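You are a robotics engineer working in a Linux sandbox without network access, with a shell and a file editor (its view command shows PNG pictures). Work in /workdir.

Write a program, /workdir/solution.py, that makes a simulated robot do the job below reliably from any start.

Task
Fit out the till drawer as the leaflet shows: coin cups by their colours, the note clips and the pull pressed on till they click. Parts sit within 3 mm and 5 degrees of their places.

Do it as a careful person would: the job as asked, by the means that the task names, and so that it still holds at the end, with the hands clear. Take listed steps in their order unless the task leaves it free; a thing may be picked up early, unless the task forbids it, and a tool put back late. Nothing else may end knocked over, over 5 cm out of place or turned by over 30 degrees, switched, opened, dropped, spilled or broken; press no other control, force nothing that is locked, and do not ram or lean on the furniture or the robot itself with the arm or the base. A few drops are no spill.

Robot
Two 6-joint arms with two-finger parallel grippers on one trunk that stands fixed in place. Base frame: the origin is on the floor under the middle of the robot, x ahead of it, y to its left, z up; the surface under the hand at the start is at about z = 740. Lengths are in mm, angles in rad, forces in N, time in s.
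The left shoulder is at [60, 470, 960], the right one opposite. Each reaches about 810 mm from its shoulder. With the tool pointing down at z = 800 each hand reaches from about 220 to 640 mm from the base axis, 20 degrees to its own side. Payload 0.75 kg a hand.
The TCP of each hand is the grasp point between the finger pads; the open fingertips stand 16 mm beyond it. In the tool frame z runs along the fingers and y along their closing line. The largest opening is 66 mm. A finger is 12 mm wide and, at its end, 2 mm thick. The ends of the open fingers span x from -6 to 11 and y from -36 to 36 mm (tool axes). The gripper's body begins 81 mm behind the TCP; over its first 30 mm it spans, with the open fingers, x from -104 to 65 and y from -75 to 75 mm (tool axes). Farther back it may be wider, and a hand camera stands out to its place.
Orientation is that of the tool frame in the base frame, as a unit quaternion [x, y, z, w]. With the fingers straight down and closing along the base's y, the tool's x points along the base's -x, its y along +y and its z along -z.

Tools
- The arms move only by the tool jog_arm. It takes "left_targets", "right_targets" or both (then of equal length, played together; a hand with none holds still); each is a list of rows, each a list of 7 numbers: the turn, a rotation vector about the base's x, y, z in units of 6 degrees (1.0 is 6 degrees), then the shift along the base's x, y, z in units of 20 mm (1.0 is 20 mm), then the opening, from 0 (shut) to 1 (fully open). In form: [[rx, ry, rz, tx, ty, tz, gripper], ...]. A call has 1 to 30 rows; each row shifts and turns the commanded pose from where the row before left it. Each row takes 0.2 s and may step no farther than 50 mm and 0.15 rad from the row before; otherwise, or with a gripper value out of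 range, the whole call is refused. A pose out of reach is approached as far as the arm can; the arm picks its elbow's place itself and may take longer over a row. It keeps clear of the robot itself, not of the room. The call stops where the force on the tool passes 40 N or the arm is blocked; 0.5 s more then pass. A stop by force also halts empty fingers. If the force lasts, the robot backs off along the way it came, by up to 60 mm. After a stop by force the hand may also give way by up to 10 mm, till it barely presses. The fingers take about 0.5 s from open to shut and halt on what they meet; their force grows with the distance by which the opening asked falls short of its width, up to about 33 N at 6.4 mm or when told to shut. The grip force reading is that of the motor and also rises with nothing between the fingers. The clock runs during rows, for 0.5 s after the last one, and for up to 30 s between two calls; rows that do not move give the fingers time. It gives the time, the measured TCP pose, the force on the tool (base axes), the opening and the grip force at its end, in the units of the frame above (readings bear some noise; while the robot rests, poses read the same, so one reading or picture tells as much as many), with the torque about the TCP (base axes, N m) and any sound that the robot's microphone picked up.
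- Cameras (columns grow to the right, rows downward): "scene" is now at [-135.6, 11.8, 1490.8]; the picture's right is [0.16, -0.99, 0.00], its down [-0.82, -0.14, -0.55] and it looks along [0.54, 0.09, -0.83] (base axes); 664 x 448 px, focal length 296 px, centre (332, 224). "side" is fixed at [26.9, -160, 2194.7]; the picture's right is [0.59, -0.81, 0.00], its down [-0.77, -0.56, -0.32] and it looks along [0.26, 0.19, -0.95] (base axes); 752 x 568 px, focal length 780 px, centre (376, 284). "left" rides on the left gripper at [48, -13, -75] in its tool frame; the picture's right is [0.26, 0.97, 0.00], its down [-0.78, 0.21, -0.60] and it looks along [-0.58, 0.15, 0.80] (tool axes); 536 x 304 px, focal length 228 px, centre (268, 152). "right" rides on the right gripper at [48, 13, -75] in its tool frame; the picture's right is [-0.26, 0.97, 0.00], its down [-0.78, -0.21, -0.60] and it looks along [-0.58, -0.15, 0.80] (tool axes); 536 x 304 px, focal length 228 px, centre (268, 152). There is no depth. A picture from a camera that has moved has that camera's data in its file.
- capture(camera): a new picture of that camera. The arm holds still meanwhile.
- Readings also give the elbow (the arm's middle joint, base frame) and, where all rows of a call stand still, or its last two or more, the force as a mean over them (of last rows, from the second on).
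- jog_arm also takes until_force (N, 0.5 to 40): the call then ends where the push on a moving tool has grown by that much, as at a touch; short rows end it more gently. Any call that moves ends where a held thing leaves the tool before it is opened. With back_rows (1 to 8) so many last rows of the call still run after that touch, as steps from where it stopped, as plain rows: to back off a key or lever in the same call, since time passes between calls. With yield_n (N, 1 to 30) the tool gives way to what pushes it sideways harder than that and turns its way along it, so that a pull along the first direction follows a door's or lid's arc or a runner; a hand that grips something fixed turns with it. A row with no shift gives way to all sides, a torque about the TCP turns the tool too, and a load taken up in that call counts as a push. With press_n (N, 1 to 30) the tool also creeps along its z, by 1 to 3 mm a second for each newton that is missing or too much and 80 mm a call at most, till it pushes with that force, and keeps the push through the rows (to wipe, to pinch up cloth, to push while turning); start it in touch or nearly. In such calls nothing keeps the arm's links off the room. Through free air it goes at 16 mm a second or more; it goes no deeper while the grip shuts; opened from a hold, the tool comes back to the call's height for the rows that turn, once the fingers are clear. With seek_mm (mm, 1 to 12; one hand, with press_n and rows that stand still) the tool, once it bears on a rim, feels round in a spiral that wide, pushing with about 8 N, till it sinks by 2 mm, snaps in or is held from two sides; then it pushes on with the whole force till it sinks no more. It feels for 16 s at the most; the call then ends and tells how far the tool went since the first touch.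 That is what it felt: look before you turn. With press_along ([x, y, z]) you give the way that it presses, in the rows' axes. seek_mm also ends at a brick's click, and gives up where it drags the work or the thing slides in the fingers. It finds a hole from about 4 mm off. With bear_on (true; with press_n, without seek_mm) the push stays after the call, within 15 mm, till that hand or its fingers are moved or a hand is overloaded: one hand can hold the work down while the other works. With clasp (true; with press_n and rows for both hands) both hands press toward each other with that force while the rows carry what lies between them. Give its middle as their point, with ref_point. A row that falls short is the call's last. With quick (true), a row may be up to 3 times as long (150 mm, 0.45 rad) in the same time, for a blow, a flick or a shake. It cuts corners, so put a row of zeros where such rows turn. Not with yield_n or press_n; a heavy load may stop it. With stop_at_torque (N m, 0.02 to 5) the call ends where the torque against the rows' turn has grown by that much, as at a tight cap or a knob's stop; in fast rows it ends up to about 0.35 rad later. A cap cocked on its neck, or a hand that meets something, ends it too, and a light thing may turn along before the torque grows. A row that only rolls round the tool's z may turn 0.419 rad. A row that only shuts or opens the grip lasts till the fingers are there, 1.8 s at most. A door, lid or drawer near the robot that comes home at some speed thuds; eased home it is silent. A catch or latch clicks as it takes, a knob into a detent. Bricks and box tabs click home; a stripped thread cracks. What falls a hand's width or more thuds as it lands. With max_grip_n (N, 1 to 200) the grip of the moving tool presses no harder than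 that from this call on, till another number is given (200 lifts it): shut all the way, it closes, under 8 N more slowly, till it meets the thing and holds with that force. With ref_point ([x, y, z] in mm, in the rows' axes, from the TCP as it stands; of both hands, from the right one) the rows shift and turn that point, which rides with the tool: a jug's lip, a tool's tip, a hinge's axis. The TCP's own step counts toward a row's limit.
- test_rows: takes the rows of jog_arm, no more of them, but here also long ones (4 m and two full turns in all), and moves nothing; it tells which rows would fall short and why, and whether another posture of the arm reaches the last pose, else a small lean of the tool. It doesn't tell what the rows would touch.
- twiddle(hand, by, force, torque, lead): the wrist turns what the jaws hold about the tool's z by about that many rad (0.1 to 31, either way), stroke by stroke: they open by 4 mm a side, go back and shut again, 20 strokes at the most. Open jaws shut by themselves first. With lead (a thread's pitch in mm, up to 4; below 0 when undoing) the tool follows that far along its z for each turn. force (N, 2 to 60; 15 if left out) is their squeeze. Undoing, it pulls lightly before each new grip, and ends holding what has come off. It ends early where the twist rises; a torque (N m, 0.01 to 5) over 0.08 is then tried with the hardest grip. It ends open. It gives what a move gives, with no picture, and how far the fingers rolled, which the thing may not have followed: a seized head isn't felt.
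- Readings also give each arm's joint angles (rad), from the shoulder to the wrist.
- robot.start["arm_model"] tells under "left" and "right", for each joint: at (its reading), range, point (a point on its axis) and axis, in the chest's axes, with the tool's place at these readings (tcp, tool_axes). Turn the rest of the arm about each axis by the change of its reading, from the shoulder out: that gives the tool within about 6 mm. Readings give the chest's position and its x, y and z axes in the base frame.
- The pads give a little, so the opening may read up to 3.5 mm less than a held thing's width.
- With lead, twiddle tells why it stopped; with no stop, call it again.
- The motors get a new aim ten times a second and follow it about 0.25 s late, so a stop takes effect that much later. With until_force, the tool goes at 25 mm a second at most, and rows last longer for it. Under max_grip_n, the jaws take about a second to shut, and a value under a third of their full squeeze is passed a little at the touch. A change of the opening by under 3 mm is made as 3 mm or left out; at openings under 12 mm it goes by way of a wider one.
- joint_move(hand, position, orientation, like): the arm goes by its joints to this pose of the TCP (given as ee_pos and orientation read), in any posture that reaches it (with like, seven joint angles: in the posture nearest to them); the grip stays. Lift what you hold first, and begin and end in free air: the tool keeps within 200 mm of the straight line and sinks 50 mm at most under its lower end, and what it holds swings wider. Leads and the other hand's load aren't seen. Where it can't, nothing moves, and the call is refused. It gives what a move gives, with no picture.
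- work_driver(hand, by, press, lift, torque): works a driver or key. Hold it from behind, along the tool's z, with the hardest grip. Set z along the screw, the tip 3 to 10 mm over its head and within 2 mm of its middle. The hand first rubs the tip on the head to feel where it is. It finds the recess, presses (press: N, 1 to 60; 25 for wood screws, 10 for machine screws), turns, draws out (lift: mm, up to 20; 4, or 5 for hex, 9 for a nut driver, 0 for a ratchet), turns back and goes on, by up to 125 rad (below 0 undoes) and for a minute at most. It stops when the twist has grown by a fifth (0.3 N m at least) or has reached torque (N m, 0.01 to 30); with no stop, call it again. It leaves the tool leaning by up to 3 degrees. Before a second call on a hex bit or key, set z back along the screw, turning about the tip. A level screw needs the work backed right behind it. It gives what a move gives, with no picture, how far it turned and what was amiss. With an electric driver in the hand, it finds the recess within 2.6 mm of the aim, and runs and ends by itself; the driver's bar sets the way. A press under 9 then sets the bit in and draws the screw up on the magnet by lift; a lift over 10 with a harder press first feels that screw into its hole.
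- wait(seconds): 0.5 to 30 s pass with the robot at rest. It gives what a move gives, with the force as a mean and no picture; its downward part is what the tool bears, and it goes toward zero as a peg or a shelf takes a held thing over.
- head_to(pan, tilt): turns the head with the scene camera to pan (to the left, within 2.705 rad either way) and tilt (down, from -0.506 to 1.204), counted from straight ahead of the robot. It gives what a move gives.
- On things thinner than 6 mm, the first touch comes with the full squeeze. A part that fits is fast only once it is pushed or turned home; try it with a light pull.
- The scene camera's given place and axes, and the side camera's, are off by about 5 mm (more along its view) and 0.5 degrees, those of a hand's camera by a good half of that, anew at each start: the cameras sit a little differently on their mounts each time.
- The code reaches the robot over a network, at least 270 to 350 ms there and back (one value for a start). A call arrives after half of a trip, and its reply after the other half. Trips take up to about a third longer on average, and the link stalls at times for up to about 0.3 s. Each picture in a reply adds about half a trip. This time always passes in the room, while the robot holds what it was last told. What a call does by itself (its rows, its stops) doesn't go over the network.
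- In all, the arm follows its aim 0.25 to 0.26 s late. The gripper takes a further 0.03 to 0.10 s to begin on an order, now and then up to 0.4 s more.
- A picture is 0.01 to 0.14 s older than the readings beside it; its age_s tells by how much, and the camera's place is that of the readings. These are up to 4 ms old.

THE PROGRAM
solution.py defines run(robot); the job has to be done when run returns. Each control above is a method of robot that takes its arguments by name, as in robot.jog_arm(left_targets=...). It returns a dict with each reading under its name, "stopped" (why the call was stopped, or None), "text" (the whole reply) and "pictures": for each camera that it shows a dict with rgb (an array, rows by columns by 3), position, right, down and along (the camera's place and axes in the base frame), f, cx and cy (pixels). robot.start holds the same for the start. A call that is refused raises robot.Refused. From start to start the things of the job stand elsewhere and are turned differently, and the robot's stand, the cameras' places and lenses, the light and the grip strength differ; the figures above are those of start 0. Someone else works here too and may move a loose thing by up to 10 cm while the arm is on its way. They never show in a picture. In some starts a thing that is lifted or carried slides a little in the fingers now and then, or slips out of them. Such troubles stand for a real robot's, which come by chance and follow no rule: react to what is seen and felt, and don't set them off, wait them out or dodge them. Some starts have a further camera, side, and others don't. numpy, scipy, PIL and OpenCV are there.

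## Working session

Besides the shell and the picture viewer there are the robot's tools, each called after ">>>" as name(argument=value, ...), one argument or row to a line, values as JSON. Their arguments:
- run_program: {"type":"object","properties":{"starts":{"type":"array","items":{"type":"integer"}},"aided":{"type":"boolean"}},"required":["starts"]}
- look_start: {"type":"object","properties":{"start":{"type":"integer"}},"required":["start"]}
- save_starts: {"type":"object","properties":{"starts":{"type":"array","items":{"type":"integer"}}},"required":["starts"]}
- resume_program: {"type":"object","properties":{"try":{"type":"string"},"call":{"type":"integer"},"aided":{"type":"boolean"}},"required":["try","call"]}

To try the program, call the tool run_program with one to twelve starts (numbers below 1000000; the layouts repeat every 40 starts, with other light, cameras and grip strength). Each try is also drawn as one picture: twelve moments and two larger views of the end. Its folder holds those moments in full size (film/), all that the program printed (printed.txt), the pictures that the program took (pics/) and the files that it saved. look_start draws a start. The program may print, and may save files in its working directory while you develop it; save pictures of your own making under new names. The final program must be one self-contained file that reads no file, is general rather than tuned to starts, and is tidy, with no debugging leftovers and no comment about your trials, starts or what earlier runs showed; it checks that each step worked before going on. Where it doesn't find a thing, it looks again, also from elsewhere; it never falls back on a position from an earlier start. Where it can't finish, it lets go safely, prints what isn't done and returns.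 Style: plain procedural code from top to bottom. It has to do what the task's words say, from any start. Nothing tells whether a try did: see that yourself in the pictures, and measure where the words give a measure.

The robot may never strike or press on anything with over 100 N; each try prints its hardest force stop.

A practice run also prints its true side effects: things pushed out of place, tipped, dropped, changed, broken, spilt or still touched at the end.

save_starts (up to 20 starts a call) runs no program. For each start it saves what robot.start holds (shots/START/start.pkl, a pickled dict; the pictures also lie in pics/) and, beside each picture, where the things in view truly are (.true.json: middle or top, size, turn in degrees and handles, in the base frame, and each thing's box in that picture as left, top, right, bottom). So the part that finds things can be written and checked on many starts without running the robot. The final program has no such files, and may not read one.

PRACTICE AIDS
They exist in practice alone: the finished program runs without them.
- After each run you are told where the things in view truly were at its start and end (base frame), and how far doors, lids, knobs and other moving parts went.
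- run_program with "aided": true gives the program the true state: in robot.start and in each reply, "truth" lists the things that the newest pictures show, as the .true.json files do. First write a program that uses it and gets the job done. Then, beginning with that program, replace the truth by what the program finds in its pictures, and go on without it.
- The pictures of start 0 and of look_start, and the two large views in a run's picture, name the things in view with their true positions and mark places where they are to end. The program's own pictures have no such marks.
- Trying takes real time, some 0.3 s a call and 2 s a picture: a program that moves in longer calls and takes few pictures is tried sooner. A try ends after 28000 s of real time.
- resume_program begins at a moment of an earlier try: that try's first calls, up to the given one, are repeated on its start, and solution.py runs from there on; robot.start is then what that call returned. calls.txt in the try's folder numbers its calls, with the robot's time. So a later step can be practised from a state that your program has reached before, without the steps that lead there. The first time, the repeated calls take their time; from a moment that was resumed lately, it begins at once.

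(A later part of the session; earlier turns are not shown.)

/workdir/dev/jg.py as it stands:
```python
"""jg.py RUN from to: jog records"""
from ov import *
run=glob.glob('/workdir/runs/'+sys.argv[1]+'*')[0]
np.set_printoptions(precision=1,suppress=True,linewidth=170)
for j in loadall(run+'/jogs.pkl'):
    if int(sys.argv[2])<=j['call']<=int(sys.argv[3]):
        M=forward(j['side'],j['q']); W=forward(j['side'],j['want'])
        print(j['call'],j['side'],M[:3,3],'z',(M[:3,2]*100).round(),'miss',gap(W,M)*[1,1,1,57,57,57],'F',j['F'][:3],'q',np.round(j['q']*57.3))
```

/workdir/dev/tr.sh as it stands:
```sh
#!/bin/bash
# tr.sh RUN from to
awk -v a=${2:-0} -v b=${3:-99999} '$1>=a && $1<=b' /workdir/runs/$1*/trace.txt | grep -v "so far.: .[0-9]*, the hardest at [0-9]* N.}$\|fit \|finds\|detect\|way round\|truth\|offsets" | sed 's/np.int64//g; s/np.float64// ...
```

```bash
cd /workdir && cat src/08_reach.py src/09_move.py src/04_shapes.py
```

```text
# ---------------------------------------------------------------- room and reach

HAND_CORNERS = np.array([(x, s * y, z) for s in (-1, 1) for xs, y, z in [
    ((-3, 8), 34, 16), ((-12, 13), 46, -5), ((-16, 16), 52, -18), ((-22, 22), 58, -32), ((-26, 65), 22, -71),
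    ((-24, 24), 75, -81), ((-92,), 23, -88), ((-106,), 23, -118), ((-30, 30), 32, -215)] for x in xs])


def cheapest(costs, count):
    """The indices of up to so many finite costs, the lowest first."""
    return np.argsort(costs)[:min(count, (costs < np.inf).sum())]


def limbs(arm):
    frames = joint_frames(arm.side, backward(arm.side, arm.M))
    return [(world.upper_arm, frames[1]), (world.forearm, frames[2])]


def arm_of(node):
    return node if node is None or node.side else arm_of(node.parent)


def other(arm):
    return world.arms[arm is world.arms[0]]


def bodies_on_table(*but):
    return [(node.shape, pose(node)) for node in world.nodes
            if node.shape is not None and known(node) and arm_of(node) is None and all(node is not b for b in but)]


def bodies_of(arm):
    """The arm with its fingers and what it holds; also shifted to where it is about to go."""
    bodies = limbs(arm) + [(node.shape, pose(node)) for node in world.nodes if node.shape is not None and arm_of(node) is arm]
    return bodies + [(shape, shift(*step) @ M) for step in arm.sweep for shape, M in bodies]


def within(points, low, high):
    return ((points > low) & (points < high)).all(-1)


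def room_around(points, bodies, most, level=TABLE):
    """How much room each point has from the table's top and the bodies, up to a limit."""
    flat = points.reshape(-1, 3)
    heights = flat[:, Z].copy()
    room = np.minimum(heights - level, most)
    for shape, M in bodies:
        near = np.flatnonzero(heights < apply(M, shape.corners)[..., Z].max() + most)
        local = apply(inv(M), flat[near])
        close = within(local, shape.low - most, shape.high + most)
        near, local = near[close], local[close]
        for corners, planes in zip(shape.corners, shape.planes) if len(near) else ():
            close = within(local, corners.min(0) - most, corners.max(0) + most)
            room[near[close]] = np.minimum(room[near[close]], distance(planes[None], local[close]))
    return room.reshape(points.shape[:-1])


def hand_room(arm, frames, openings, bodies, most=10, level=TABLE):
    """The room that the hand has at each tool frame. Its body is kept farther off than its fingers."""
    rooms = []
    for k in range(0, len(frames), 60):
        half = np.broadcast_to(openings, len(frames))[k:k + 60, None, None] / 2
        points = apply(frames[k:k + 60], arm.skin + half * arm.spreads)
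        rooms.append((room_around(points, bodies, most + arm.margins.max(), level) - arm.margins).min(1))
    return np.concatenate(rooms) if rooms else np.zeros(0)


def platform_room(arm, q):
    """The robot keeps a hand, which it takes to be wide open, off its platform. The room that is left at these readings."""
    points = apply(forward(arm.side, q.T), HAND_CORNERS)
    return np.maximum(points[..., X] - PLATFORM - 20, points[..., Z] - PLATFORM_TOP).min(-1)


def strain(arm, frames):
    """How awkward each tool frame is for the arm; infinite where it is out of reach."""
    q = backward(arm.side, frames) - arm.offset
    reach = norm(frames[..., :3, 3] - WRIST_TO_TCP * frames[..., :3, Z] - shoulder(arm.side), axis=-1)
    spare = np.minimum(q - JOINT_LOW, JOINT_HIGH - q).min(-1)
    cost = (np.maximum(reach - 545, 0) / 25) ** 2 + (np.maximum(.25 - spare, 0) / .18) ** 2 + 4 * (1 + frames[..., Z, Z])
    able, room = (spare > 0) & (reach < 591), np.zeros(reach.shape)
    room[able] = platform_room(arm, q[able])
    return np.where(room > 4, cost + .05 * q[..., 5] ** 2 + (np.maximum(16 - room, 0) / 7) ** 2, np.inf)


def descent_strain(arm, frames):
    return np.maximum(strain(arm, frames), strain(arm, shift(z=HOVER) @ frames) - 1)


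def stance_cost(arm, frames, openings, bodies):
    """The cost of coming down on each tool frame and standing there with the fingers that far apart."""
    cost = descent_strain(arm, frames)
    cost[frames[:, Z, Z] > -.45] = np.inf
    able = np.flatnonzero(cost < np.inf)
    room = hand_room(arm, frames[able], np.broadcast_to(openings, len(frames))[able], bodies, 5)
    cost[able] += np.where(room > .3, (np.maximum(4 - room, 0) / 2) ** 2, np.inf)
    return cost


def arm_room(arm, path, most=25, bodies=None):
    """The room that the whole arm and what it holds have at each row of joint angles."""
    frames = joint_frames(arm.side, path.T)
    bodies = bodies or bodies_on_table() + bodies_of(other(arm))
    room = hand_room(arm, frames[-1], max(arm.opening, arm.width), bodies, most)
    room = np.minimum(room, 2 * platform_room(arm, path - arm.offset) - 6)
    carried = [(frames[1], world.upper_arm.skin), (frames[2], world.forearm.skin)]
    if arm.held:
        carried.append((frames[-1] @ arm.held.M, arm.held.shape.skin))
    points = np.concatenate([apply(M, skin) for M, skin in carried], 1)
    return np.minimum(room, room_around(points, bodies, most).min(1))


def imagine(arm, M=None):
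    """Lets the arm stand at a tool frame for the sake of planning, or puts it back where it is."""
    arm.M = forward(arm.side, arm.q + arm.offset + arm.slack) if M is None else M
# ---------------------------------------------------------------- moving the arms

# For each joint: by how many rad friction holds it back, and how many N mm a rad of lag gives.
FRICTION, STIFFNESS = np.array([5, 10.5, 6, 2.5, 2.5, 3.5]) / 1000, np.array([90, 200, 200, 55, 108, 30]) * 1000


class Trouble(Exception):
    """Something did not go as it should."""


def complain(trouble):
    dev_note('TROUBLE', trouble)  # dev
    if str(trouble) != world.last_trouble:
        print('Trouble:', trouble)
    world.last_trouble = str(trouble)


def lose(thing):
    """Forgets where a thing is."""
    thing.last, arm = pose(thing), arm_of(thing)
    thing.parent, thing.M, world.unsought = None, None, True
    if arm:
        arm.held = None


def start_anew(arm):
    """Counts from where the arm stands, as the aim of its motors is no longer known."""
    arm.want, arm.aim, arm.synced = arm.q, arm.q + arm.sag + FRICTION * arm.way, False


def send(*moves, **options):
    """Plays rows; each move is (arm, rows)."""
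    count = max(len(rows) for _, rows in moves)
    try:
        reply = world.robot.jog_arm(**{arm.name + '_targets': rows + standing(arm, count - len(rows))[1] for arm, rows in moves}, **options)
    except world.robot.Refused as refusal:
        reply = dict(stopped=str(refusal))
    else:
        take_readings(reply)
    short = 'out of reach' in reply.get('text', '')
    far_off = short and any(norm(gap(arm.M, wanted(arm))[:3]) > 15 for arm, _ in moves)
    for arm, _ in moves:
        if reply['stopped'] or short or 'press_n' in options:
            start_anew(arm)
    for arm in world.arms:
        if arm.held and arm.width < arm.held.width - 1.5:
            lose(arm.held)
            raise Trouble('a part slipped out of the fingers')
    if (reply['stopped'] or far_off) and 'press_n' not in options:
        raise Trouble(reply['stopped'] or 'a hand cannot reach that far')


def rows_to(arm, aims):
    """The rows that give the joints these aims, one after the other."""
    frames, rows = forward(arm.side, np.transpose([arm.aim, *aims])), []
    for twist in map(gap, frames, frames[1:]):
        count = int(max(norm(twist[:3]) / 49, norm(twist[3:]) / .148)) + 1
        rows += count * [[*twist[3:] / count / (6 * DEG), *twist[:3] / count / 20, arm.opening / 66]]
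    arm.aim, arm.parked = aims[-1], False
    return rows


def rows_along(arm, path):
    """The rows that lead the joints through a path. Their aims run ahead by what friction and weight take from them."""
    aims = []
    for q in path - arm.offset - arm.slack:
        arm.way, arm.want = np.clip(arm.way + (q - arm.want) / .0005, -1, 1), q
        aims.append(q + arm.sag + FRICTION * arm.way)
    return rows_to(arm, aims)


def shove(arm, force):
    """The move that lets a tool, where it is held up, bear with a force for a moment."""
    step = force @ joint_twists(arm.side, arm.q, apply(forward(arm.side, arm.q), PAD))[:3] / STIFFNESS
    return arm, rows_to(arm, arm.aim + np.outer([.33, .67, 1, 1, 1, .67, .33, 0], step))


def learn_sag(arm, share):
    """Takes that share of the joints' miss for sag."""
    missed = share * (arm.want - arm.q)
    arm.want, arm.sag = arm.want - missed, arm.sag + missed


def jog(arm, path, learning=1., **options):
    """Goes through a path of the joints."""
    rows = rows_along(arm, path)
    for k in range(0, len(rows), 30):
        send((arm, rows[k:k + 30]), **options)
    dev_jog(arm, not learning)  # dev
    learn_sag(arm, learning)


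def standing(arm, count=1):
    return arm, count * [[0] * 6 + [arm.opening / 66]]


def set_fingers(arm, opening, **options):
    arm.opening = min(opening, 66.)
    send(standing(arm), **options)


def press(arm, way, force, reach, **options):
    """Goes on along a direction, by that many mm or so, till the tool pushes with the force."""
    ahead = forward(arm.side, backward(arm.side, shift(*20 * way) @ arm.M) - arm.offset - arm.slack)
    way = unit(gap(forward(arm.side, arm.q), ahead)[:3])
    send(standing(arm, min(30, 8 + int(reach / 3))), press_n=force, press_along=way.tolist(), **options)


def paced(side, path, pace):
    """Cuts a path into rows of about that many mm, with a gentle start and end."""
    frames = forward(side, path.T)
    done = np.cumsum([0] + [max(norm(twist[:3]), 300 * norm(twist[3:]), 1e-6) for twist in map(gap, frames, frames[1:])])
    steps = np.r_[.5, np.ones(int(done[-1] / pace)), .5]
    return np.transpose([np.interp(np.cumsum(steps) / steps.sum() * done[-1], done, q) for q in path.T])


def between(start, goal, count=12):
    twist, shares = gap(start, goal), np.linspace(0, 1, count)[:, None]
    frames = np.tile(start, (count, 1, 1))
    frames[:, :3, :3] = Rotation.from_rotvec(shares * twist[3:]).as_matrix() @ start[:3, :3]
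    frames[:, :3, 3] += shares * twist[:3]
    return frames


def wanted(arm):
    """The tool frame that was last asked for; in free air, the one that was reached."""
    return forward(arm.side, arm.want + arm.offset + arm.slack)


def slide(arm, M, pace=12, **options):
    """Leads the tool straight to a frame."""
    path = backward(arm.side, between(wanted(arm), M))
    if np.abs(np.diff(path, axis=0)).max() > .4:
        raise Trouble('the wrist would have to turn over')
    jog(arm, paced(arm.side, np.clip(path, JOINT_LOW - .1, JOINT_HIGH + .1), pace), **options)


def settle(arm, M, way, learning):
    """Draws back and comes to a tool frame along a direction, so that each joint has taken up its friction."""
    if norm(gap(arm.M, M) * [1, 1, 1, 150, 150, 150]) > 80:
        raise Trouble('the hand is too far from where it should be')
    q = backward(arm.side, M)
    back = backward(arm.side, shift(*-14 * way) @ M) - q
    back = np.copysign(np.maximum(np.abs(back), [.012, .022, .018, .016, .016, .02]), back)
    jog(arm, q + np.outer([1, *np.linspace(1, 0, 8)], back), learning)


def lift(arm, height=HOVER, **options):
    slide(arm, shift(z=height) @ arm.M, 15, **options)


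def keeps_over_table(arm, path):
    """Whether a held part comes no nearer to the table's edge on the way than it has to."""
    inside = over_table((forward(arm.side, path.T) @ arm.held.M)[:, :3, 3]) if arm.held else [np.inf]
    return min(inside) > min(inside[0], inside[-1], 100) - 8


def route(arm, goal):
    """A path of the joints that keeps clear of everything."""
    start = backward(arm.side, arm.M)
    ends = arm_room(arm, np.array([start, goal]))
    for attempt in range(60):
        stops = [start, goal]
        if attempt:
            rise = shift(*rng.normal(size=2) * 2 * attempt, rng.uniform(15, 40 + 12 * min(attempt, 16)))
            first, last = (backward(arm.side, rise @ forward(arm.side, q)) for q in stops)
            middle = (first + last) / 2 + rng.normal(size=6) * min(.015 * attempt, .5)
            stops[1:1] = np.clip([first, middle, last], np.maximum(JOINT_LOW, [-9, -9, .65, -9, -9, -9]), JOINT_HIGH)
        path = np.vstack([np.linspace(a, b, 10) for a, b in zip(stops, stops[1:])])
        probes = paced(arm.side, path, 25)
        ahead = 25 * np.arange(len(probes))
        needed = np.minimum(20, np.minimum(ends[0] + .1 * ahead, ends[1] + .1 * ahead[::-1]) - 2)
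        if (attempt > 30 or keeps_over_table(arm, path)) and (arm_room(arm, probes) > needed).all():
            return path
    raise Trouble('no clear way for the %s arm' % arm.name)


def joint_move(arm, M):
    """After this, the aim that the motors follow is known."""
    aim, before = backward(arm.side, M), arm.q
    try:
        take_readings(world.robot.joint_move(hand=arm.name, position=M[:3, 3].tolist(), like=np.insert(aim, 2, 0).tolist(),
                                             orientation=Rotation.from_matrix(M[:3, :3]).as_quat().tolist()))
    except world.robot.Refused:
        return
    arm.aim, arm.want, arm.way, arm.synced = aim, arm.q, np.clip((arm.q - before) / .005, -1, 1), True
    arm.sag = arm.aim - arm.q - FRICTION * arm.way


def travel(arm, M):
    if not arm.synced:
        joint_move(arm, shift(z=8) @ forward(arm.side, arm.q))
    jog(arm, paced(arm.side, route(arm, backward(arm.side, M)), 32 if arm.held else 42))


def parking(arm):
    return shift(330, 560 * arm.side, 1000) @ spin(Z, 30 * DEG * arm.side) @ spin(Y, np.pi)


def park(arm):
    if not arm.parked:
        travel(arm, parking(arm))
        arm.parked = True
# ---------------------------------------------------------------- the shapes of the things and of the robot

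TABLE, FLOOR, PLATFORM, PLATFORM_TOP = 740., 8., 160., 835.
FRONT_SLOT, LONG_SLOTS, SHORT_SLOTS, NOTCHES = -105., (-81., -25.), (-72., 0., 72.), (-108., -36., 36., 108.)
RIM = np.array([(-152., -116, 0), (152, -116, 0), (152, 116, 0), (-152, 116, 0)])


def post(a, b, low, high, ease_a, ease_b):
    """The outline of what stands between two slots, with a bevel on each side that is eased."""
    return [(a, low), (b, low), *([(b, high - 1.8), (b - 1.3, high)] if ease_b else [(b, high)]),
            *([(a + 1.3, high), (a, high - 1.8)] if ease_a else [(a, high)])]


def box_shape():
    """Origin under the middle, x along the long dividers, y toward the back wall."""
    pieces = [block(-152, 152, -116, 116, 0, 7.7)]
    for s in (-1, 1):
        pieces.append(block(s * 146.4, s * 152, -116, 116, 7.7, 54))
        for n, (a, b) in enumerate(spans(-116, 116, [(FRONT_SLOT, 12.5)] + [(y, 6.4) for y in LONG_SLOTS])):
            pieces.append(prism(post(a, b, 7.7, 54, n > 0, n < 3), X, s * 141, s * 146.4))
    notches, slots = [(x, 21.2) for x in NOTCHES], [(x, 6.4) for x in SHORT_SLOTS]
    pieces.append(block(-141, 141, 111.5, 116, 7.7, 36))
    pieces += [block(a, b, 111.5, 116, 36, 42) for a, b in spans(-141, 141, notches)]
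    pieces += [block(a, b, 106, 111.5, 7.7, 36) for a, b in spans(-141, 141, slots)]
    pieces += [prism(post(a, b, 36, 42, n in (2, 4, 6), n in (1, 3, 5)), Y, 106, 111.5)
               for n, (a, b) in enumerate(spans(-141, 141, notches + slots))]
    return solid(pieces, 'birch', 3)


def divider_shape(length, notches, side, colour):
    """Origin in the middle; the notches are in the upper (side 1) or the lower half (-1)."""
    teeth = [prism(post(a, b, 0, 13, n > 0, n < len(notches)), Y, -3, 3) * [1, 1, side]
             for n, (a, b) in enumerate(spans(-length / 2, length / 2, [(x, 6.6) for x in notches]))]
    return solid([block(-length / 2, length / 2, -3, 3, -13 * side, 0)] + teeth, colour)


def front_shape():
    """Origin in the middle; the holes face -y."""
    return solid([block(-145, 145, -6, 6, -23, 23)], 'oak', holes=[prism(octagon(x, 0, 4), Y, -6.1, -5) for x in (-24, 24)])


def cup_shape(colour):
    """Origin in the middle."""
    return solid([block(-16, 16, -24.5, 24.5, -20, -17)] + [block(13 * s, 16 * s, -24.5, 24.5, -17, 20) for s in (-1, 1)]
                 + [block(-13, 13, 21.5 * s, 24.5 * s, -17, 20) for s in (-1, 1)], colour)


def clip_shape():
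    """Origin between the jaws' roots; the tongue points to -y."""
    bends = [(-8.2, 3.3), (-77, -25.4), (-89.3, -21.8)]
    tongue = [prism([(y, z + t) for y, z in bends[k:k + 2] for t in (-1.45, 1.45)], X, -8.1, 8.1) for k in (0, 1)]
    return solid([block(-10, 10, -8.2, 8.2, 0, 16.5)] + [block(-10, 10, 5.4 * s, 8.2 * s, -10.5, 0) for s in (-1, 1)] + tongue, 'black')


def pull_shape():
    """The pegs point to +y; the posts end at y = 7."""
    bar = [(-10 + y * a, z * b) for y, z in [(5, 6), (3, 7.8)] for a in (-1, 1) for b in (-1, 1)]
    return solid([prism(bar, X, -38, 38)] + [block(x - 6, x + 6, -5, 7, -6, 6) for x in (-24, 24)]
                 + [prism(octagon(x, 0, 2.8), Y, 7, 15) for x in (-24, 24)], 'brass')


def rail_shape():
    return solid([block(-107, 107, -4.6, 4.6, 0, 27.3), block(-107, 107, 4.6, 34, 0, 4.3)], 'green')


def rack_shape():
    return solid([block(52 * s, 72 * s, -118, 118, 0, 14) for s in (-1, 1)]
                 + [block(-52, 52, 98 * s, 118 * s, 0, 3.7) for s in (-1, 1)], 'green')


def leaflet_shape():
    return solid([prism([(0, 0), (2, 0), (167, 254), (165, 254)], X, -213, 213)], 'white', 5)


def taper(*sections):
    return np.array([(x, y, z) for z, x0, x1, y0, y1 in sections for x in (x0, x1) for y in (y0, y1)], float)


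def finger_shape(side):
    """In the tool frame, with the hand shut."""
    root = prism([(-22.4, -39.7), (18.8, -39.7), (26.5, -47), (29, -52), (27, -58), (19, -63), (-19, -63), (-25, -55)], Y, 5.6, 23)
    pieces = [taper((16, -2.3, 7.6, 0, 1), (-39.7, -22.4, 18.8, 5.6, 25.2)), root, block(-19, 19, 7, 25, -81, -63)]
    return solid([piece * [1, side, 1] for piece in pieces], 'black', 2.2)


def hand_shape(side):
    return solid([block(-24, 24, -75, 75, -112, -81), block(-30, 30, -32, 32, -215, -112),
                  block(24, 65, -15 * side - 12, -15 * side + 12, -95, -73),
                  prism([(-24, -100), (-66, -100), (-92, -88), (-106, -118), (-70, -140), (-24, -140)], Y, -23, 23)], 'black', 7)
```

```bash
cd /workdir && cat dev/hooks.py; cat dev/ck.py; ls -d runs/047* 2>/dev/null || ls | head -50
```

```text
# ---- dev hooks (not in the final program)
import os, pickle, time, sys, glob, json, traceback
np.set_printoptions(precision=2, suppress=True, linewidth=170)
class DevStop(BaseException): pass
DEV = Record(begun=0., calls=0, t=0., out=None, pics=[], jogs=[], last=None, truth=None, n=0, t0=time.time())
def dev_note(*a):
    if DEV.out is None: DEV.out = open('trace.txt', 'w')
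    print('%d %.0f' % (DEV.calls, DEV.t), *[round(float(x), 2) if isinstance(x, (float, np.floating)) else x for x in a], file=DEV.out, flush=True)
def dev_robot(robot):
    def wrap(name):
        def call(**kw):
            r = getattr(robot, name)(**kw); DEV.calls += 1; DEV.t = r.get('time_s', DEV.t); DEV.last = r
            odd = {k: v for k, v in r.items() if v is not None and k not in robot.start and k not in ("truth", "taken", "pictures") and v != "" and 'joints allow' not in k and 'mean' not in k and 'so far' not in k}
            if 'click' in r['text'] or 'sound' in r['text']: dev_note('SOUND', [l for l in r['text'].split('\n') if 'click' in l or 'sound' in l])
            if odd or r.get('stopped'): dev_note('  reply', name, r.get('stopped'), odd)
            if DEV.t - DEV.begun > CFG.get('limit', 500): dev_note('LIMIT'); raise DevStop()
            return r
        return call
    return Record(start=robot.start, Refused=robot.Refused, **{n: wrap(n) for n in ('jog_arm', 'capture', 'joint_move', 'head_to', 'wait')})
def dev_reply(arm, rows, reply): pass
def dev_jog(arm, touching):
    r = DEV.last
    with open('jogs.pkl', 'ab') as f: pickle.dump(dict(call=DEV.calls, side=arm.side, aim=arm.aim, want=arm.want, q=arm.q, way=arm.way, sag=arm.sag, touching=touching, synced=arm.synced, held=arm.held and arm.held.name, F=np.r_[r[arm.name + '_wrist_force'], r[arm.name + '_wrist_torque']]), f)
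def dev_snap(camera, reply):
    DEV.n += 1; DEV.shot = reply['pictures'][camera.name]; DEV.truth = reply.get('truth'); os.makedirs('v', exist_ok=True)
    cv2.imwrite('v/%d.png' % DEV.calls, np.asarray(DEV.shot['rgb'])[..., 2::-1]); DEV.piccall = DEV.calls
def dev_done(camera):
    with open('views.pkl', 'ab') as f:
        pickle.dump(dict(call=DEV.piccall, cam=camera.name, C=pose(camera), f=DEV.shot['f'], cx=DEV.shot['cx'], cy=DEV.shot['cy'], truth=DEV.truth,
                         bodies=[(n.name + ('%d' % (n.M[1, 3] > 0 or n is n.parent.fingers[1]) if 'finger' in n.name else ''), pose(n)) for n in world.nodes if n.shape is not None and known(n)]), f)
def dev_fit(camera, thing, f, tag=''):
    if f is not None: dev_note('    fit', camera.name[0], thing.name, tag, 'n%d s%.2f w%.2f u%.0f' % (f.count, f.score, f.weakest, f.surprise), 'd%.1f' % norm(f.twist[:3]), '' if quality(f) > thing.kind.fair else 'BAD')
def dev_truth(tag):
    if not DEV.truth: return
    for t in DEV.truth:
        c = [n for n in [world.box] + world.parts if known(n) and n.name.split()[-1] == t['name'].split()[-1]]
        if not c: continue
        d = [apply(pose(n), np.array([0, 0, 27.]) if n is world.box else np.zeros(3)) - t['centre'] for n in c]; k = np.argmin(norm(d, axis=1))
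        if c[k] is world.box or c[k].parent is not None or in_box(pose(c[k])[:3, 3]): dev_note('    truth', tag, t['name'], d[k].round(1), t['yaw'], t['tilt'])
CFG = json.load(open('/workdir/dev/cfg.json'))
def dev_step(k):
    steps = CFG.get('steps')
    if steps is not None and k not in steps and k >= 0: return False
    dev_note('STEP', k, world.places[k].kind.name, 'cpu %.0f' % time.process_time(), 'real %.0f' % (time.time() - DEV.t0))
    robot, world.robot = world.robot, None; DEV.begun = DEV.t
    for n in world.nodes:
        if hasattr(n, 'pic'): n.pic = Record(f=n.pic.f, size=n.pic.size, centre=n.pic.centre)
    with open('ck_%d.pkl' % DEV.calls, 'wb') as f: pickle.dump((DEV.calls, DEV.t, world), f)
    open('ck_%d_%.1f.t' % (DEV.calls, DEV.t), 'w'); world.robot = robot
    return True
def dev_resume(robot):
    if robot.start['time_s'] < 1: return False
    src = CFG['resume']
    DEV.calls, DEV.t, w = pickle.load(open('/workdir/runs/%s/ck_%d.pkl' % tuple(src), 'rb'))
    vars(world).update(vars(w)); world.robot = robot; DEV.begun = DEV.t
    exec(CFG.get('exec', ''))
    if CFG.get('rekind'):
        for name, kind in make_kinds().items(): vars(world.kinds[name]).update(vars(kind))
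        for n in [world.box] + world.parts: n.shape = n.kind.shape; n.inspected = False
        for name in {part.name for part in world.parts}: study(world.kinds[name])
    return True
def dev_survey():
    for arm in world.arms: park(arm)
    snap(world.scene); dev_done(world.scene); out = []
    for t in DEV.truth or []:
        c = [n for n in [world.box] + world.parts if known(n) and n.name.split()[-1] == t['name'].split()[-1] and ('divider' not in n.name or n.name == t['name'])]
        if not c: out.append(t['name'] + ' MISSING'); continue
        d = [apply(pose(n), n.shape.middle) - t['centre'] for n in c]; k = np.argmin(norm(d, axis=1))
        out.append('%s%s %.0f' % (t['name'].split()[-1][0], '' if certainty(c[k]) > 3 else '?', norm(d[k])))
    print('SURVEY t=%.0f' % DEV.t, ' '.join(out), 'unknown:', [n.name for n in world.fixtures + world.parts if not known(n)])
real_travel = travel; DEV.dropped = set()
def travel(arm, M):
    if arm.held and id(arm.held) not in DEV.dropped and np.random.random() < CFG.get('drop', 0) * (1 + 5 * (arm.held.name == 'pull')) and arm.synced:
        DEV.dropped.add(id(arm.held))
        path = paced(arm.side, route(arm, backward(arm.side, M)), 32)
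        jog(arm, path[:np.random.randint(1, min(len(path), CFG.get('far', 99)) + 1)]); part = arm.held
        dev_note('MARK', 'DROP', pose(part)[:3, 3].round())
        lose(part); set_fingers(arm, 66); send(standing(arm, 3))
        raise Trouble('a part slipped out of the fingers')
    real_travel(arm, M)
def dev_state():
    return ' '.join('%d%s' % (p.number, '' if p.done else '!') for p in world.places if p.number in CFG.get('steps', range(19)))
def run(robot):
    global print
    robot = dev_robot(robot); say = print; times = []
    print = lambda *a, **k: say(*a, **k) if 'file' in k or 'SURVEY' in str(a[0]) else None
    try:
        if not dev_resume(robot):
            set_up(robot)
            if not any(try_to(survey) for _ in range(5)): return
            dev_step(-2)
            any(try_to(bring_box, world.places) is not None for _ in range(3))
        for k, place in enumerate(world.places):
            if not place.done and dev_step(k):
                try:
                    while not place.done and place.tries < 35:
                        now = place.mate if place.mate and not place.mate.done else place
                        if now.tries >= 35: break
                        work_on(now)
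                except DevStop:
                    DEV.begun = DEV.t; try_to(recover)
                except Exception:
                    dev_note('CRASH', traceback.format_exc()); say('CRASH', traceback.format_exc()[-300:]); try_to(recover)
                times.append('%d%s:%.0f' % (k, '' if place.done else '!!', DEV.t))
                if not place.done and (CFG.get('halt') or sum('!' in t for t in times) >= CFG.get('fails', 3)): break
        dev_step(-1)
        any(try_to(rest_arms) for _ in range(3))
        snap(world.scene); dev_done(world.scene)
    except DevStop: pass
    finally: say(' '.join(times))
from lib import *
def load(run, call=None):
    d=glob.glob('/workdir/runs/'+run+'*')[0]
    calls=sorted(int(f.split('ck_')[1][:-4]) for f in glob.glob(d+'/ck_*.pkl'))
    call=calls[0] if call is None else max(c for c in calls if c<=call)
    _,_,w=pickle.load(open('%s/ck_%d.pkl'%(d,call),'rb')); vars(world).update(vars(w)); return call
runs/047_start124
runs/047_start126
runs/047_start128
runs/047_start130
runs/047_start134
runs/047_start135
runs/047_start136
runs/047_start137
runs/047_start138
runs/047_start139
```

```bash
cd /workdir/dev && cat sub.py | head -30; python3 st.py 047_start124 14 15 16 17 | cut -c1-400; python3 st.py 047_start134 18 | cut -c1-900; ls ../runs/047_start134/ck_*.pkl | tr '\n' ' '; ls ../runs/047_start124/ck_*.pkl | sed 's/.*ck_//' | tr '\n' ' '
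```

```text
def sub(p,a,b):
    import glob; p=glob.glob('/workdir/src/%02d_*.py'%p)[0] if isinstance(p,int) else p
    s=open(p).read(); assert s.count(a)==1,(p,s.count(a),a); open(p,'w').write(s.replace(a,b))
def swap(p,start,end,new):
    import glob; p=glob.glob('/workdir/src/%02d_*.py'%p)[0]
    s=open(p).read(); i=s.index(start); j=s.index(end,i+1) if end else len(s); open(p,'w').write(s[:i]+new+s[j:])
124 14 @811 L20 a6 1/2 -0/1 R(-1/1) R(-1/1) *snap R(-1/-0)
124 15 @878 L20 a5 5/6 18/18 a2 [929]!the note clip does not go! L20 a5 8/10 20/24 a2 [983]!the note clip does not go! L20 a5 4/8 18/23 a3 [1043]!the note clip does not go! L20 a3 4/5 3/4 R(-4/3) [1090]!the note clip cannot be pressed! R(-4/3) R(-4/3) [1090]!the note clip cannot be pressed! R(-4/3) R(-4/3) [1090]!the note clip cannot be pressed! R(-4/3) R(-4/3) [1090]!the note clip cannot be press
134 18 @878 [878]!no way to take a pull! NUDGE c [893]!no way to take a pull! NUDGE c [907]!no way to take a pull! NUDGE c [922]!no way to take a pull! NUDGE c [935]!no way to take a pull! c NUDGE c [957]!no way to take a pull! NUDGE c [971]!no way to take a pull! [973]!the pull can be neither taken! c [979]!no way to take a pull! NUDGE c [992]!no way to take a pull! NUDGE c [1025]!no way to take a pull! NUDGE c [1038]!no way to take a pull! [1040]!the pull can be neither taken! c [1047]!no way to take a pull! NUDGE c [1061]!no way to take a pull! NUDGE u u c [1096]!no way to take a pull! NUDGE
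../runs/047_start134/ck_1103.pkl ../runs/047_start134/ck_128.pkl ../runs/047_start134/ck_131.pkl ../runs/047_start134/ck_164.pkl ../runs/047_start134/ck_195.pkl ../runs/047_start134/ck_249.pkl ../runs/047_start134/ck_313.pkl ../runs/047_start134/ck_370.pkl ../runs/047_start134/ck_406.pkl ../runs/047_start134/ck_440.pkl ../runs/047_start134/ck_473.pkl ../runs/047_start134/ck_506.pkl ../runs/047_start134/ck_541.pkl ../runs/047_start134/ck_574.pkl ../runs/047_start134/ck_609.pkl ../runs/047_start134/ck_660.pkl ../runs/047_start134/ck_694.pkl ../runs/047_start134/ck_726.pkl ../runs/047_start134/ck_754.pkl ../runs/047_start134/ck_834.pkl ../runs/047_start134/ck_878.pkl 1090.pkl 159.pkl 219.pkl 252.pkl 311.pkl 380.pkl 433.pkl 471.pkl 505.pkl 538.pkl 577.pkl 617.pkl 64.pkl 653.pkl 689.pkl 764.pkl 811.pkl 878.pkl 
```

```bash
cd /workdir/dev && ./tr.sh 047_start124 890 930 170 | grep -v fit | head -50; ls ../runs/047_start124/v | sort -n | awk -F. '$1>890 && $1<930' | tr '\n' ' '
```

```text
890 1852 closed left note clip 20.0 18.9
891 1854 direct [5.57]
891 1854 change 19.94 19.19
895 1860 doubt 0.75
897 1865 doubt 0.41
900 1869 aim [-3.   -0.3   8.16] [-1.85 -0.03  8.61]
903 1872 aim [ 0.71 -1.19 13.54] [ 1.24 -0.83 14.28]
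905 1876 aim [ 1.55  1.44 15.51] [ 1.99  1.76 16.12]
907 1880 aim [ 1.88  1.5  14.63] [ 2.03  1.74 15.16]
909 1883 aim [-0.52 -1.14 11.39] [-0.02 -0.78 12.01]
912 1898 pressed 5.57 [-8.6, 8.7, 4.1]
914 1898 height [ 1.58 -0.46  4.77] [2.08 0.19 6.03]
916 1901 pressed 18.25 None
918 1901 height [ 1.42 -1.1  17.99] [ 2.14 -0.84 18.27]
921 1904 doubt 0.44
923 1907 doubt 0.43
926 1911 aim [ 1.69  1.45 20.9 ] [ 1.92  1.79 21.72]
929 1914 aim [ 0.27  0.38 13.56] [ 0.38  0.49 13.86]
929 1914 TROUBLE the note clip does not go in
893.png 895.png 897.png 899.png 900.png 902.png 903.png 905.png 907.png 909.png 913.png 914.png 916.png 917.png 918.png 920.png 921.png 923.png 925.png 926.png 928.png 929.png 
```

```bash
cd /workdir/dev && python3 ov.py 047_start124 2 0.9 897 909 913 914 && python3 jg.py 047_start124 893 912 | cut -c1-230
```

```text
894 1 [592.2  18.8 818.4] z [ 67. -13. -73.] miss [ 1.2  2.8 -0.8 -0.2  0.3  0.4] F [-6.3  6.3  0.9] q [ 47.  63.  43. -36.  43.  56.]
896 -1 [492.9 -89.6 845.6] z [-16.  55. -82.] miss [-7.7 -0.4 -6.2 -0.8  0.9 -0.3] F [-6.2 -3.4  1. ] q [ 30.  47.  65.  38.  64. -41.]
898 1 [590.8  18.6 806.2] z [ 69. -12. -71.] miss [ 0.3  2.2 -4.   0.6 -0.2 -0.2] F [-5.1  5.6  3. ] q [ 47.  63.  44. -40.  42.  59.]
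901 1 [589.8  15.8 809.9] z [ 68. -12. -72.] miss [-1.  -0.5 -0.2 -0.1  0.5  0.3] F [-7.7  6.9  1.9] q [ 47.  64.  43. -38.  43.  58.]
904 1 [591.8  14.5 812.4] z [ 69. -13. -71.] miss [ 0.8 -1.7  2.3 -0.3 -0.2 -0.3] F [-1.9  1.9  1.7] q [ 47.  64.  43. -38.  42.  58.]
906 1 [592.1  14.4 811.9] z [ 69. -13. -71.] miss [ 1.2 -1.8  1.9 -0.2 -0.2 -0.1] F [-0.2 -0.6  1.9] q [ 47.  64.  42. -39.  43.  58.]
908 1 [590.2  17.1 808. ] z [ 68. -12. -72.] miss [-0.7  0.7 -2.1  0.1  0.4  0.3] F [-6.9  8.4  1.1] q [ 47.  64.  43. -38.  43.  58.]
911 1 [590.4  15.5 802.5] z [ 69. -12. -71.] miss [-0.5 -1.   1.5 -0.1 -0.2 -0.1] F [-6.9  7.4  1.8] q [ 48.  64.  43. -40.  42.  59.]
912 1 [590.7  14.6 802. ] z [ 69. -13. -71.] miss [-0.1 -1.7  3.9 -0.2 -0.4 -0.3] F [-8.6  8.7  4.1] q [ 48.  65.  43. -40.  41.  59.]
```

View /workdir/v/m.png

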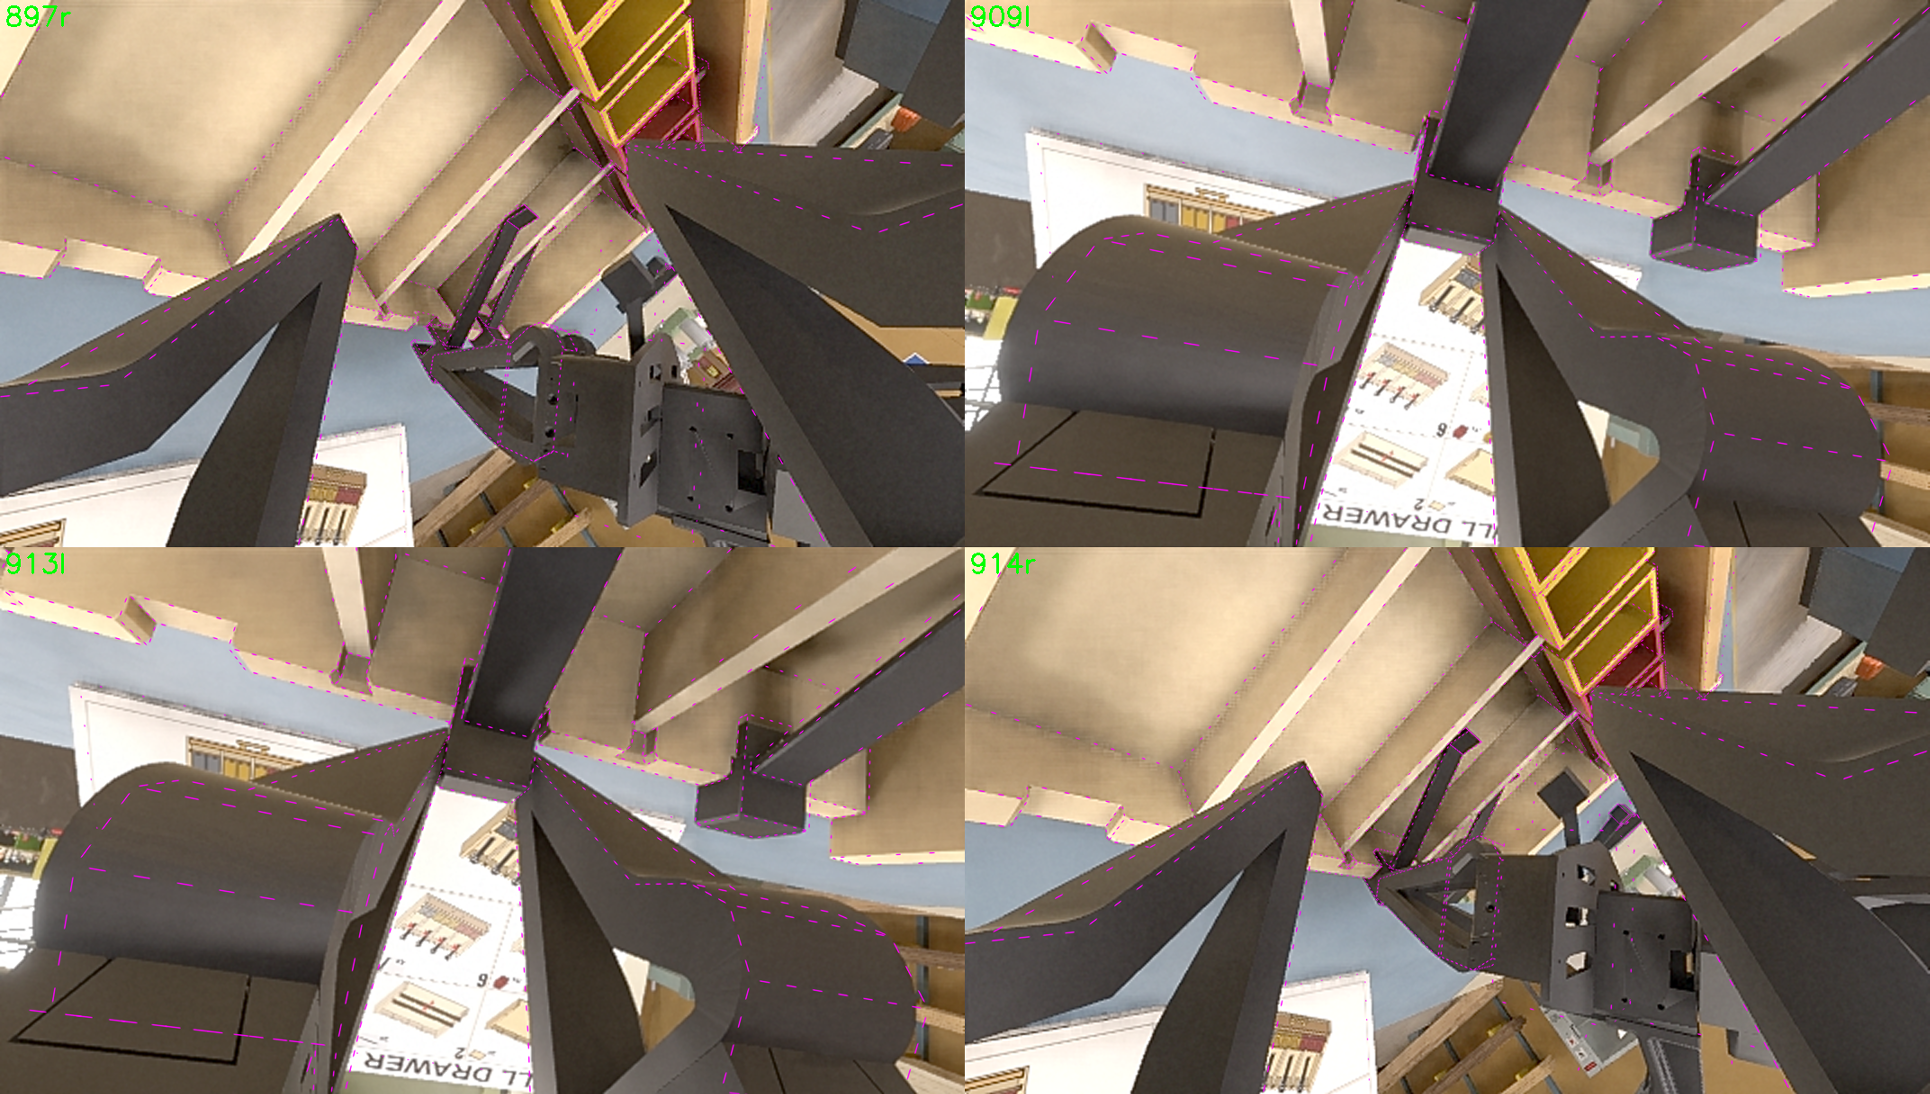

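```bash
cd /workdir/dev && for r in 046 047; do python3 st.py $r 14 15 16 17 | cut -c1-150; done
```

```text
124 14 @793 L20 a3 0/1 -2/-1 *snap R(-0/1)
124 15 @827 SLID6 [845]!no way to take a note!
125 14 @797 L16.4 a1 4/4 1/1 *snap R(-0/0)
125 15 @826 L16.4 L16.4 a5 1/2 -1/-1 *snap R(-1/-0)
125 16 @877 L16.4 L16.4 R20 a2 2/3 -1/2 *snap R(0/3)
125 17 @941 L20 R2.7 L16.2 R20 a2 1/1 0/1 *snap R(0/2)
127 14 @694 L16.4 a4 2/2 -0/0 *snap R(-1/-0)
127 15 @728 L16.4 a3 1/2 *snap 0/1 R(-1/1)
127 16 @765 L2.7 R20 L16.4=16.6 a3 3/3 1/1 *snap R(-1/-1)
127 17 @825 [833]!the fingers met something on the! L16.4 R20 a3 2/3 -2/-1 R(-2/0) *snap R(-0/0)
128 14 @748 L16.4 a2 1/1 0/0 *snap R(1/1)
128 15 @779 L16.4 a6 0/0 1/1 *snap R(0/0)
128 16 @818 L16.4 L16.4 a3 2/2 1/2 *snap R(0/2)
128 17 @869 [869]!no way to take a note!
129 14 @684 L16.4 a3 3/3 *snap -1/-1 R(-1/1)
129 15 @715 L16.4=16.5 a4 4/5 *snap 0/1 R(-0/0)
129 16 @754 L2.7 R20 a3 0/0 0/0 *snap R(0/0)
129 17 @800 [806]!the note clip is not where! c L16.4 R20 a1 3/3 -1/-1 *snap R(-0/0)
130 14 @712 L16.4 a4 1/2 -0/0 *snap R(-0/0)
130 15 @754 L16.4 R20=20.8 L16.4 a1 1/2 -1/-0 R(-2/1) R(-12/4) c L16.4 a3 2/2 1/2 *snap R(-0/1)
130 16 @886 L2.7 R20 a2 -0/0 -1/-0 *snap R(0/0)
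130 17 @929 [929]!no way to take a note!
131 14 @721 L16.4 a2 2/2 *snap -0/0 R(-0/0)
131 15 @749 L16.4 R20=20.1 L16.4 a2 1/1 *snap -1/-0 R(-0/0)
131 16 @804 L2.7 R20 L16.4 a3 3/3 0/1 *snap R(-1/-1)
131 17 @868 L16.4 R20 a3 0/0 -3/-1 *snap R(-0/0)
132 14 @704 L16.4 a1 3/3 -0/-0 *snap R(-0/0)
132 15 @733 L16.4 R20 L16.4 a3 1/1 1/1 *snap R(1/1)
132 16 @790 L16.4 R16.2 L16.4 a4 1/1 *snap -0/0 R(-0/1)
132 17 @848 L2.7 R20 a2 3/4 -2/-0 *snap *pop *snap R(-0/0)
133 14 @723 L16.4 a1 1/2 -1/0 *snap R(-0/0)
133 15 @751 L16.4 R20 L16.4 a1 2/3 *snap -2/-2 R(-0/0)
133 16 @803 L16.4 R16.2 L16.4 a1 0/2 -1/1 *snap R(0/0)
133 17 @855 [863]!the fingers met something on the! L16.4 R16.2 L16.4 a5 3/3 0/1 *snap R(-0/0)
124 14 @811 L20 a6 1/2 -0/1 R(-1/1) R(-1/1) *snap R(-1/-0)
124 15 @878 L20 a5 5/6 18/18 a2 [929]!the note clip does not go! L20 a5 8/10 20/24 a2 [983]!the note clip does not go! L20 a5 4/8 18/23 a3 [1043]!the 
126 14 @777 L16.4 a2 1/1 -0/1 *snap R(1/5)
126 15 @806 L16.4 a2 3/3 -1/0 *snap R(2/3)
126 16 @836 L2.7 R20 a3 3/3 1/2 R(-2/1) [887]!the note clip cannot be pressed! R(-2/1) R(-2/1) [887]!the note clip cannot be pressed! R(-2/1) R(-2/1) 
128 14 @755 L20 a4 3/5 3/4 R(-2/2) *snap R(0/0)
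128 15 @819 L2.7 R16.4 a7 1/2 1/3 *snap R(0/1)
128 16 @874 L16.2 R16.4 a1 1/2 -2/0 *snap R(-2/-1)
128 17 @917 L16.2 R16.4 a3 1/2 1/2 *snap R(-1/-0)
130 14 @689 L16.4 a4 1/2 -0/1 *snap R(-0/0)
130 15 @729 L16.4 a3 1/2 0/1 *snap R(-0/0)
130 16 @762 L2.7 R20 a3 3/4 -0/2 R(-2/1) *snap R(-1/-0)
130 17 @819 SLID0 [845]!the fingers met something on the! NUDGE c [880]!no way to take a note! NUDGE c [893]!no way to take a note! NUDGE c [910]!no w
134 14 @694 L16.4 a3 3/3 1/1 *snap R(-0/0)
134 15 @726 L16.4 a1 4/4 -0/-0 *snap R(-1/1)
134 16 @754 L2.7 R20 a3 4/6 -1/2 R(-2/1) R(-2/3) *snap R(-1/0)
134 17 @834 L2.7 R20 a2 4/4 0/0 *snap R(-0/0)
135 14 @739 L16.4 a1 3/3 2/2 *snap R(1/1)
135 15 @774 L2.7 R16.4 a1 4/4 -1/0 *snap R(-0/0)
135 16 @815 L16.4 L16.4 a3 2/2 *snap 0/1 R(0/0)
135 17 @870 L16.4 [895]!the fingers met something on the! L16.4 a2 5/5 *snap 0/1 R(0/0)
136 14 @808 L16.4 a3 9/10 18/19 a2 1/1 *snap -1/-0 R(-0/0)
136 15 @860 L20 a2 2/3 0/1 *snap R(-1/0)
136 16 @898 L16.4=19.8 [909]!the fingers did not close on! L2.7 R20 a3 1/2 -0/2 R(-1/1) c L16.4 a3 5/6 0/1 *snap R(1/1)
136 17 @1016 [1024]!the fingers met something on the! L16.4 a1 2/2 -0/0 *snap R(0/2)
138 14 @856 L2.7 R16.4 a1 1/1 -0/0 *snap R(-0/0)
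138 15 @896 L16.2 R20 R16.4 a3 3/3 -1/-1 *snap R(-0/1)
138 16 @958 L20 a3 6/7 16/17 a3 1/3 -1/2 *snap R(-0/3)
138 17 @1019 [1019]!no way to take a note! NUDGE c [1041]!the fingers met something on the! NUDGE c L16.4 R16.4 a1 1/1 -1/-0 *snap R(-0/0)
139 14 @708 L20 a4 1/2 -0/1 *snap R(-1/-0)
139 15 @748 L16.4 R16.2 L16.4 a1 1/2 1/2 *snap R(-0/-0)
139 16 @803 SLID3 L2.7 R16.4 a5 3/3 *snap -1/-1 R(-1/-0)
139 17 @870 L2.7 R16.4 a5 1/2 1/1 *snap R(-1/-0)
```

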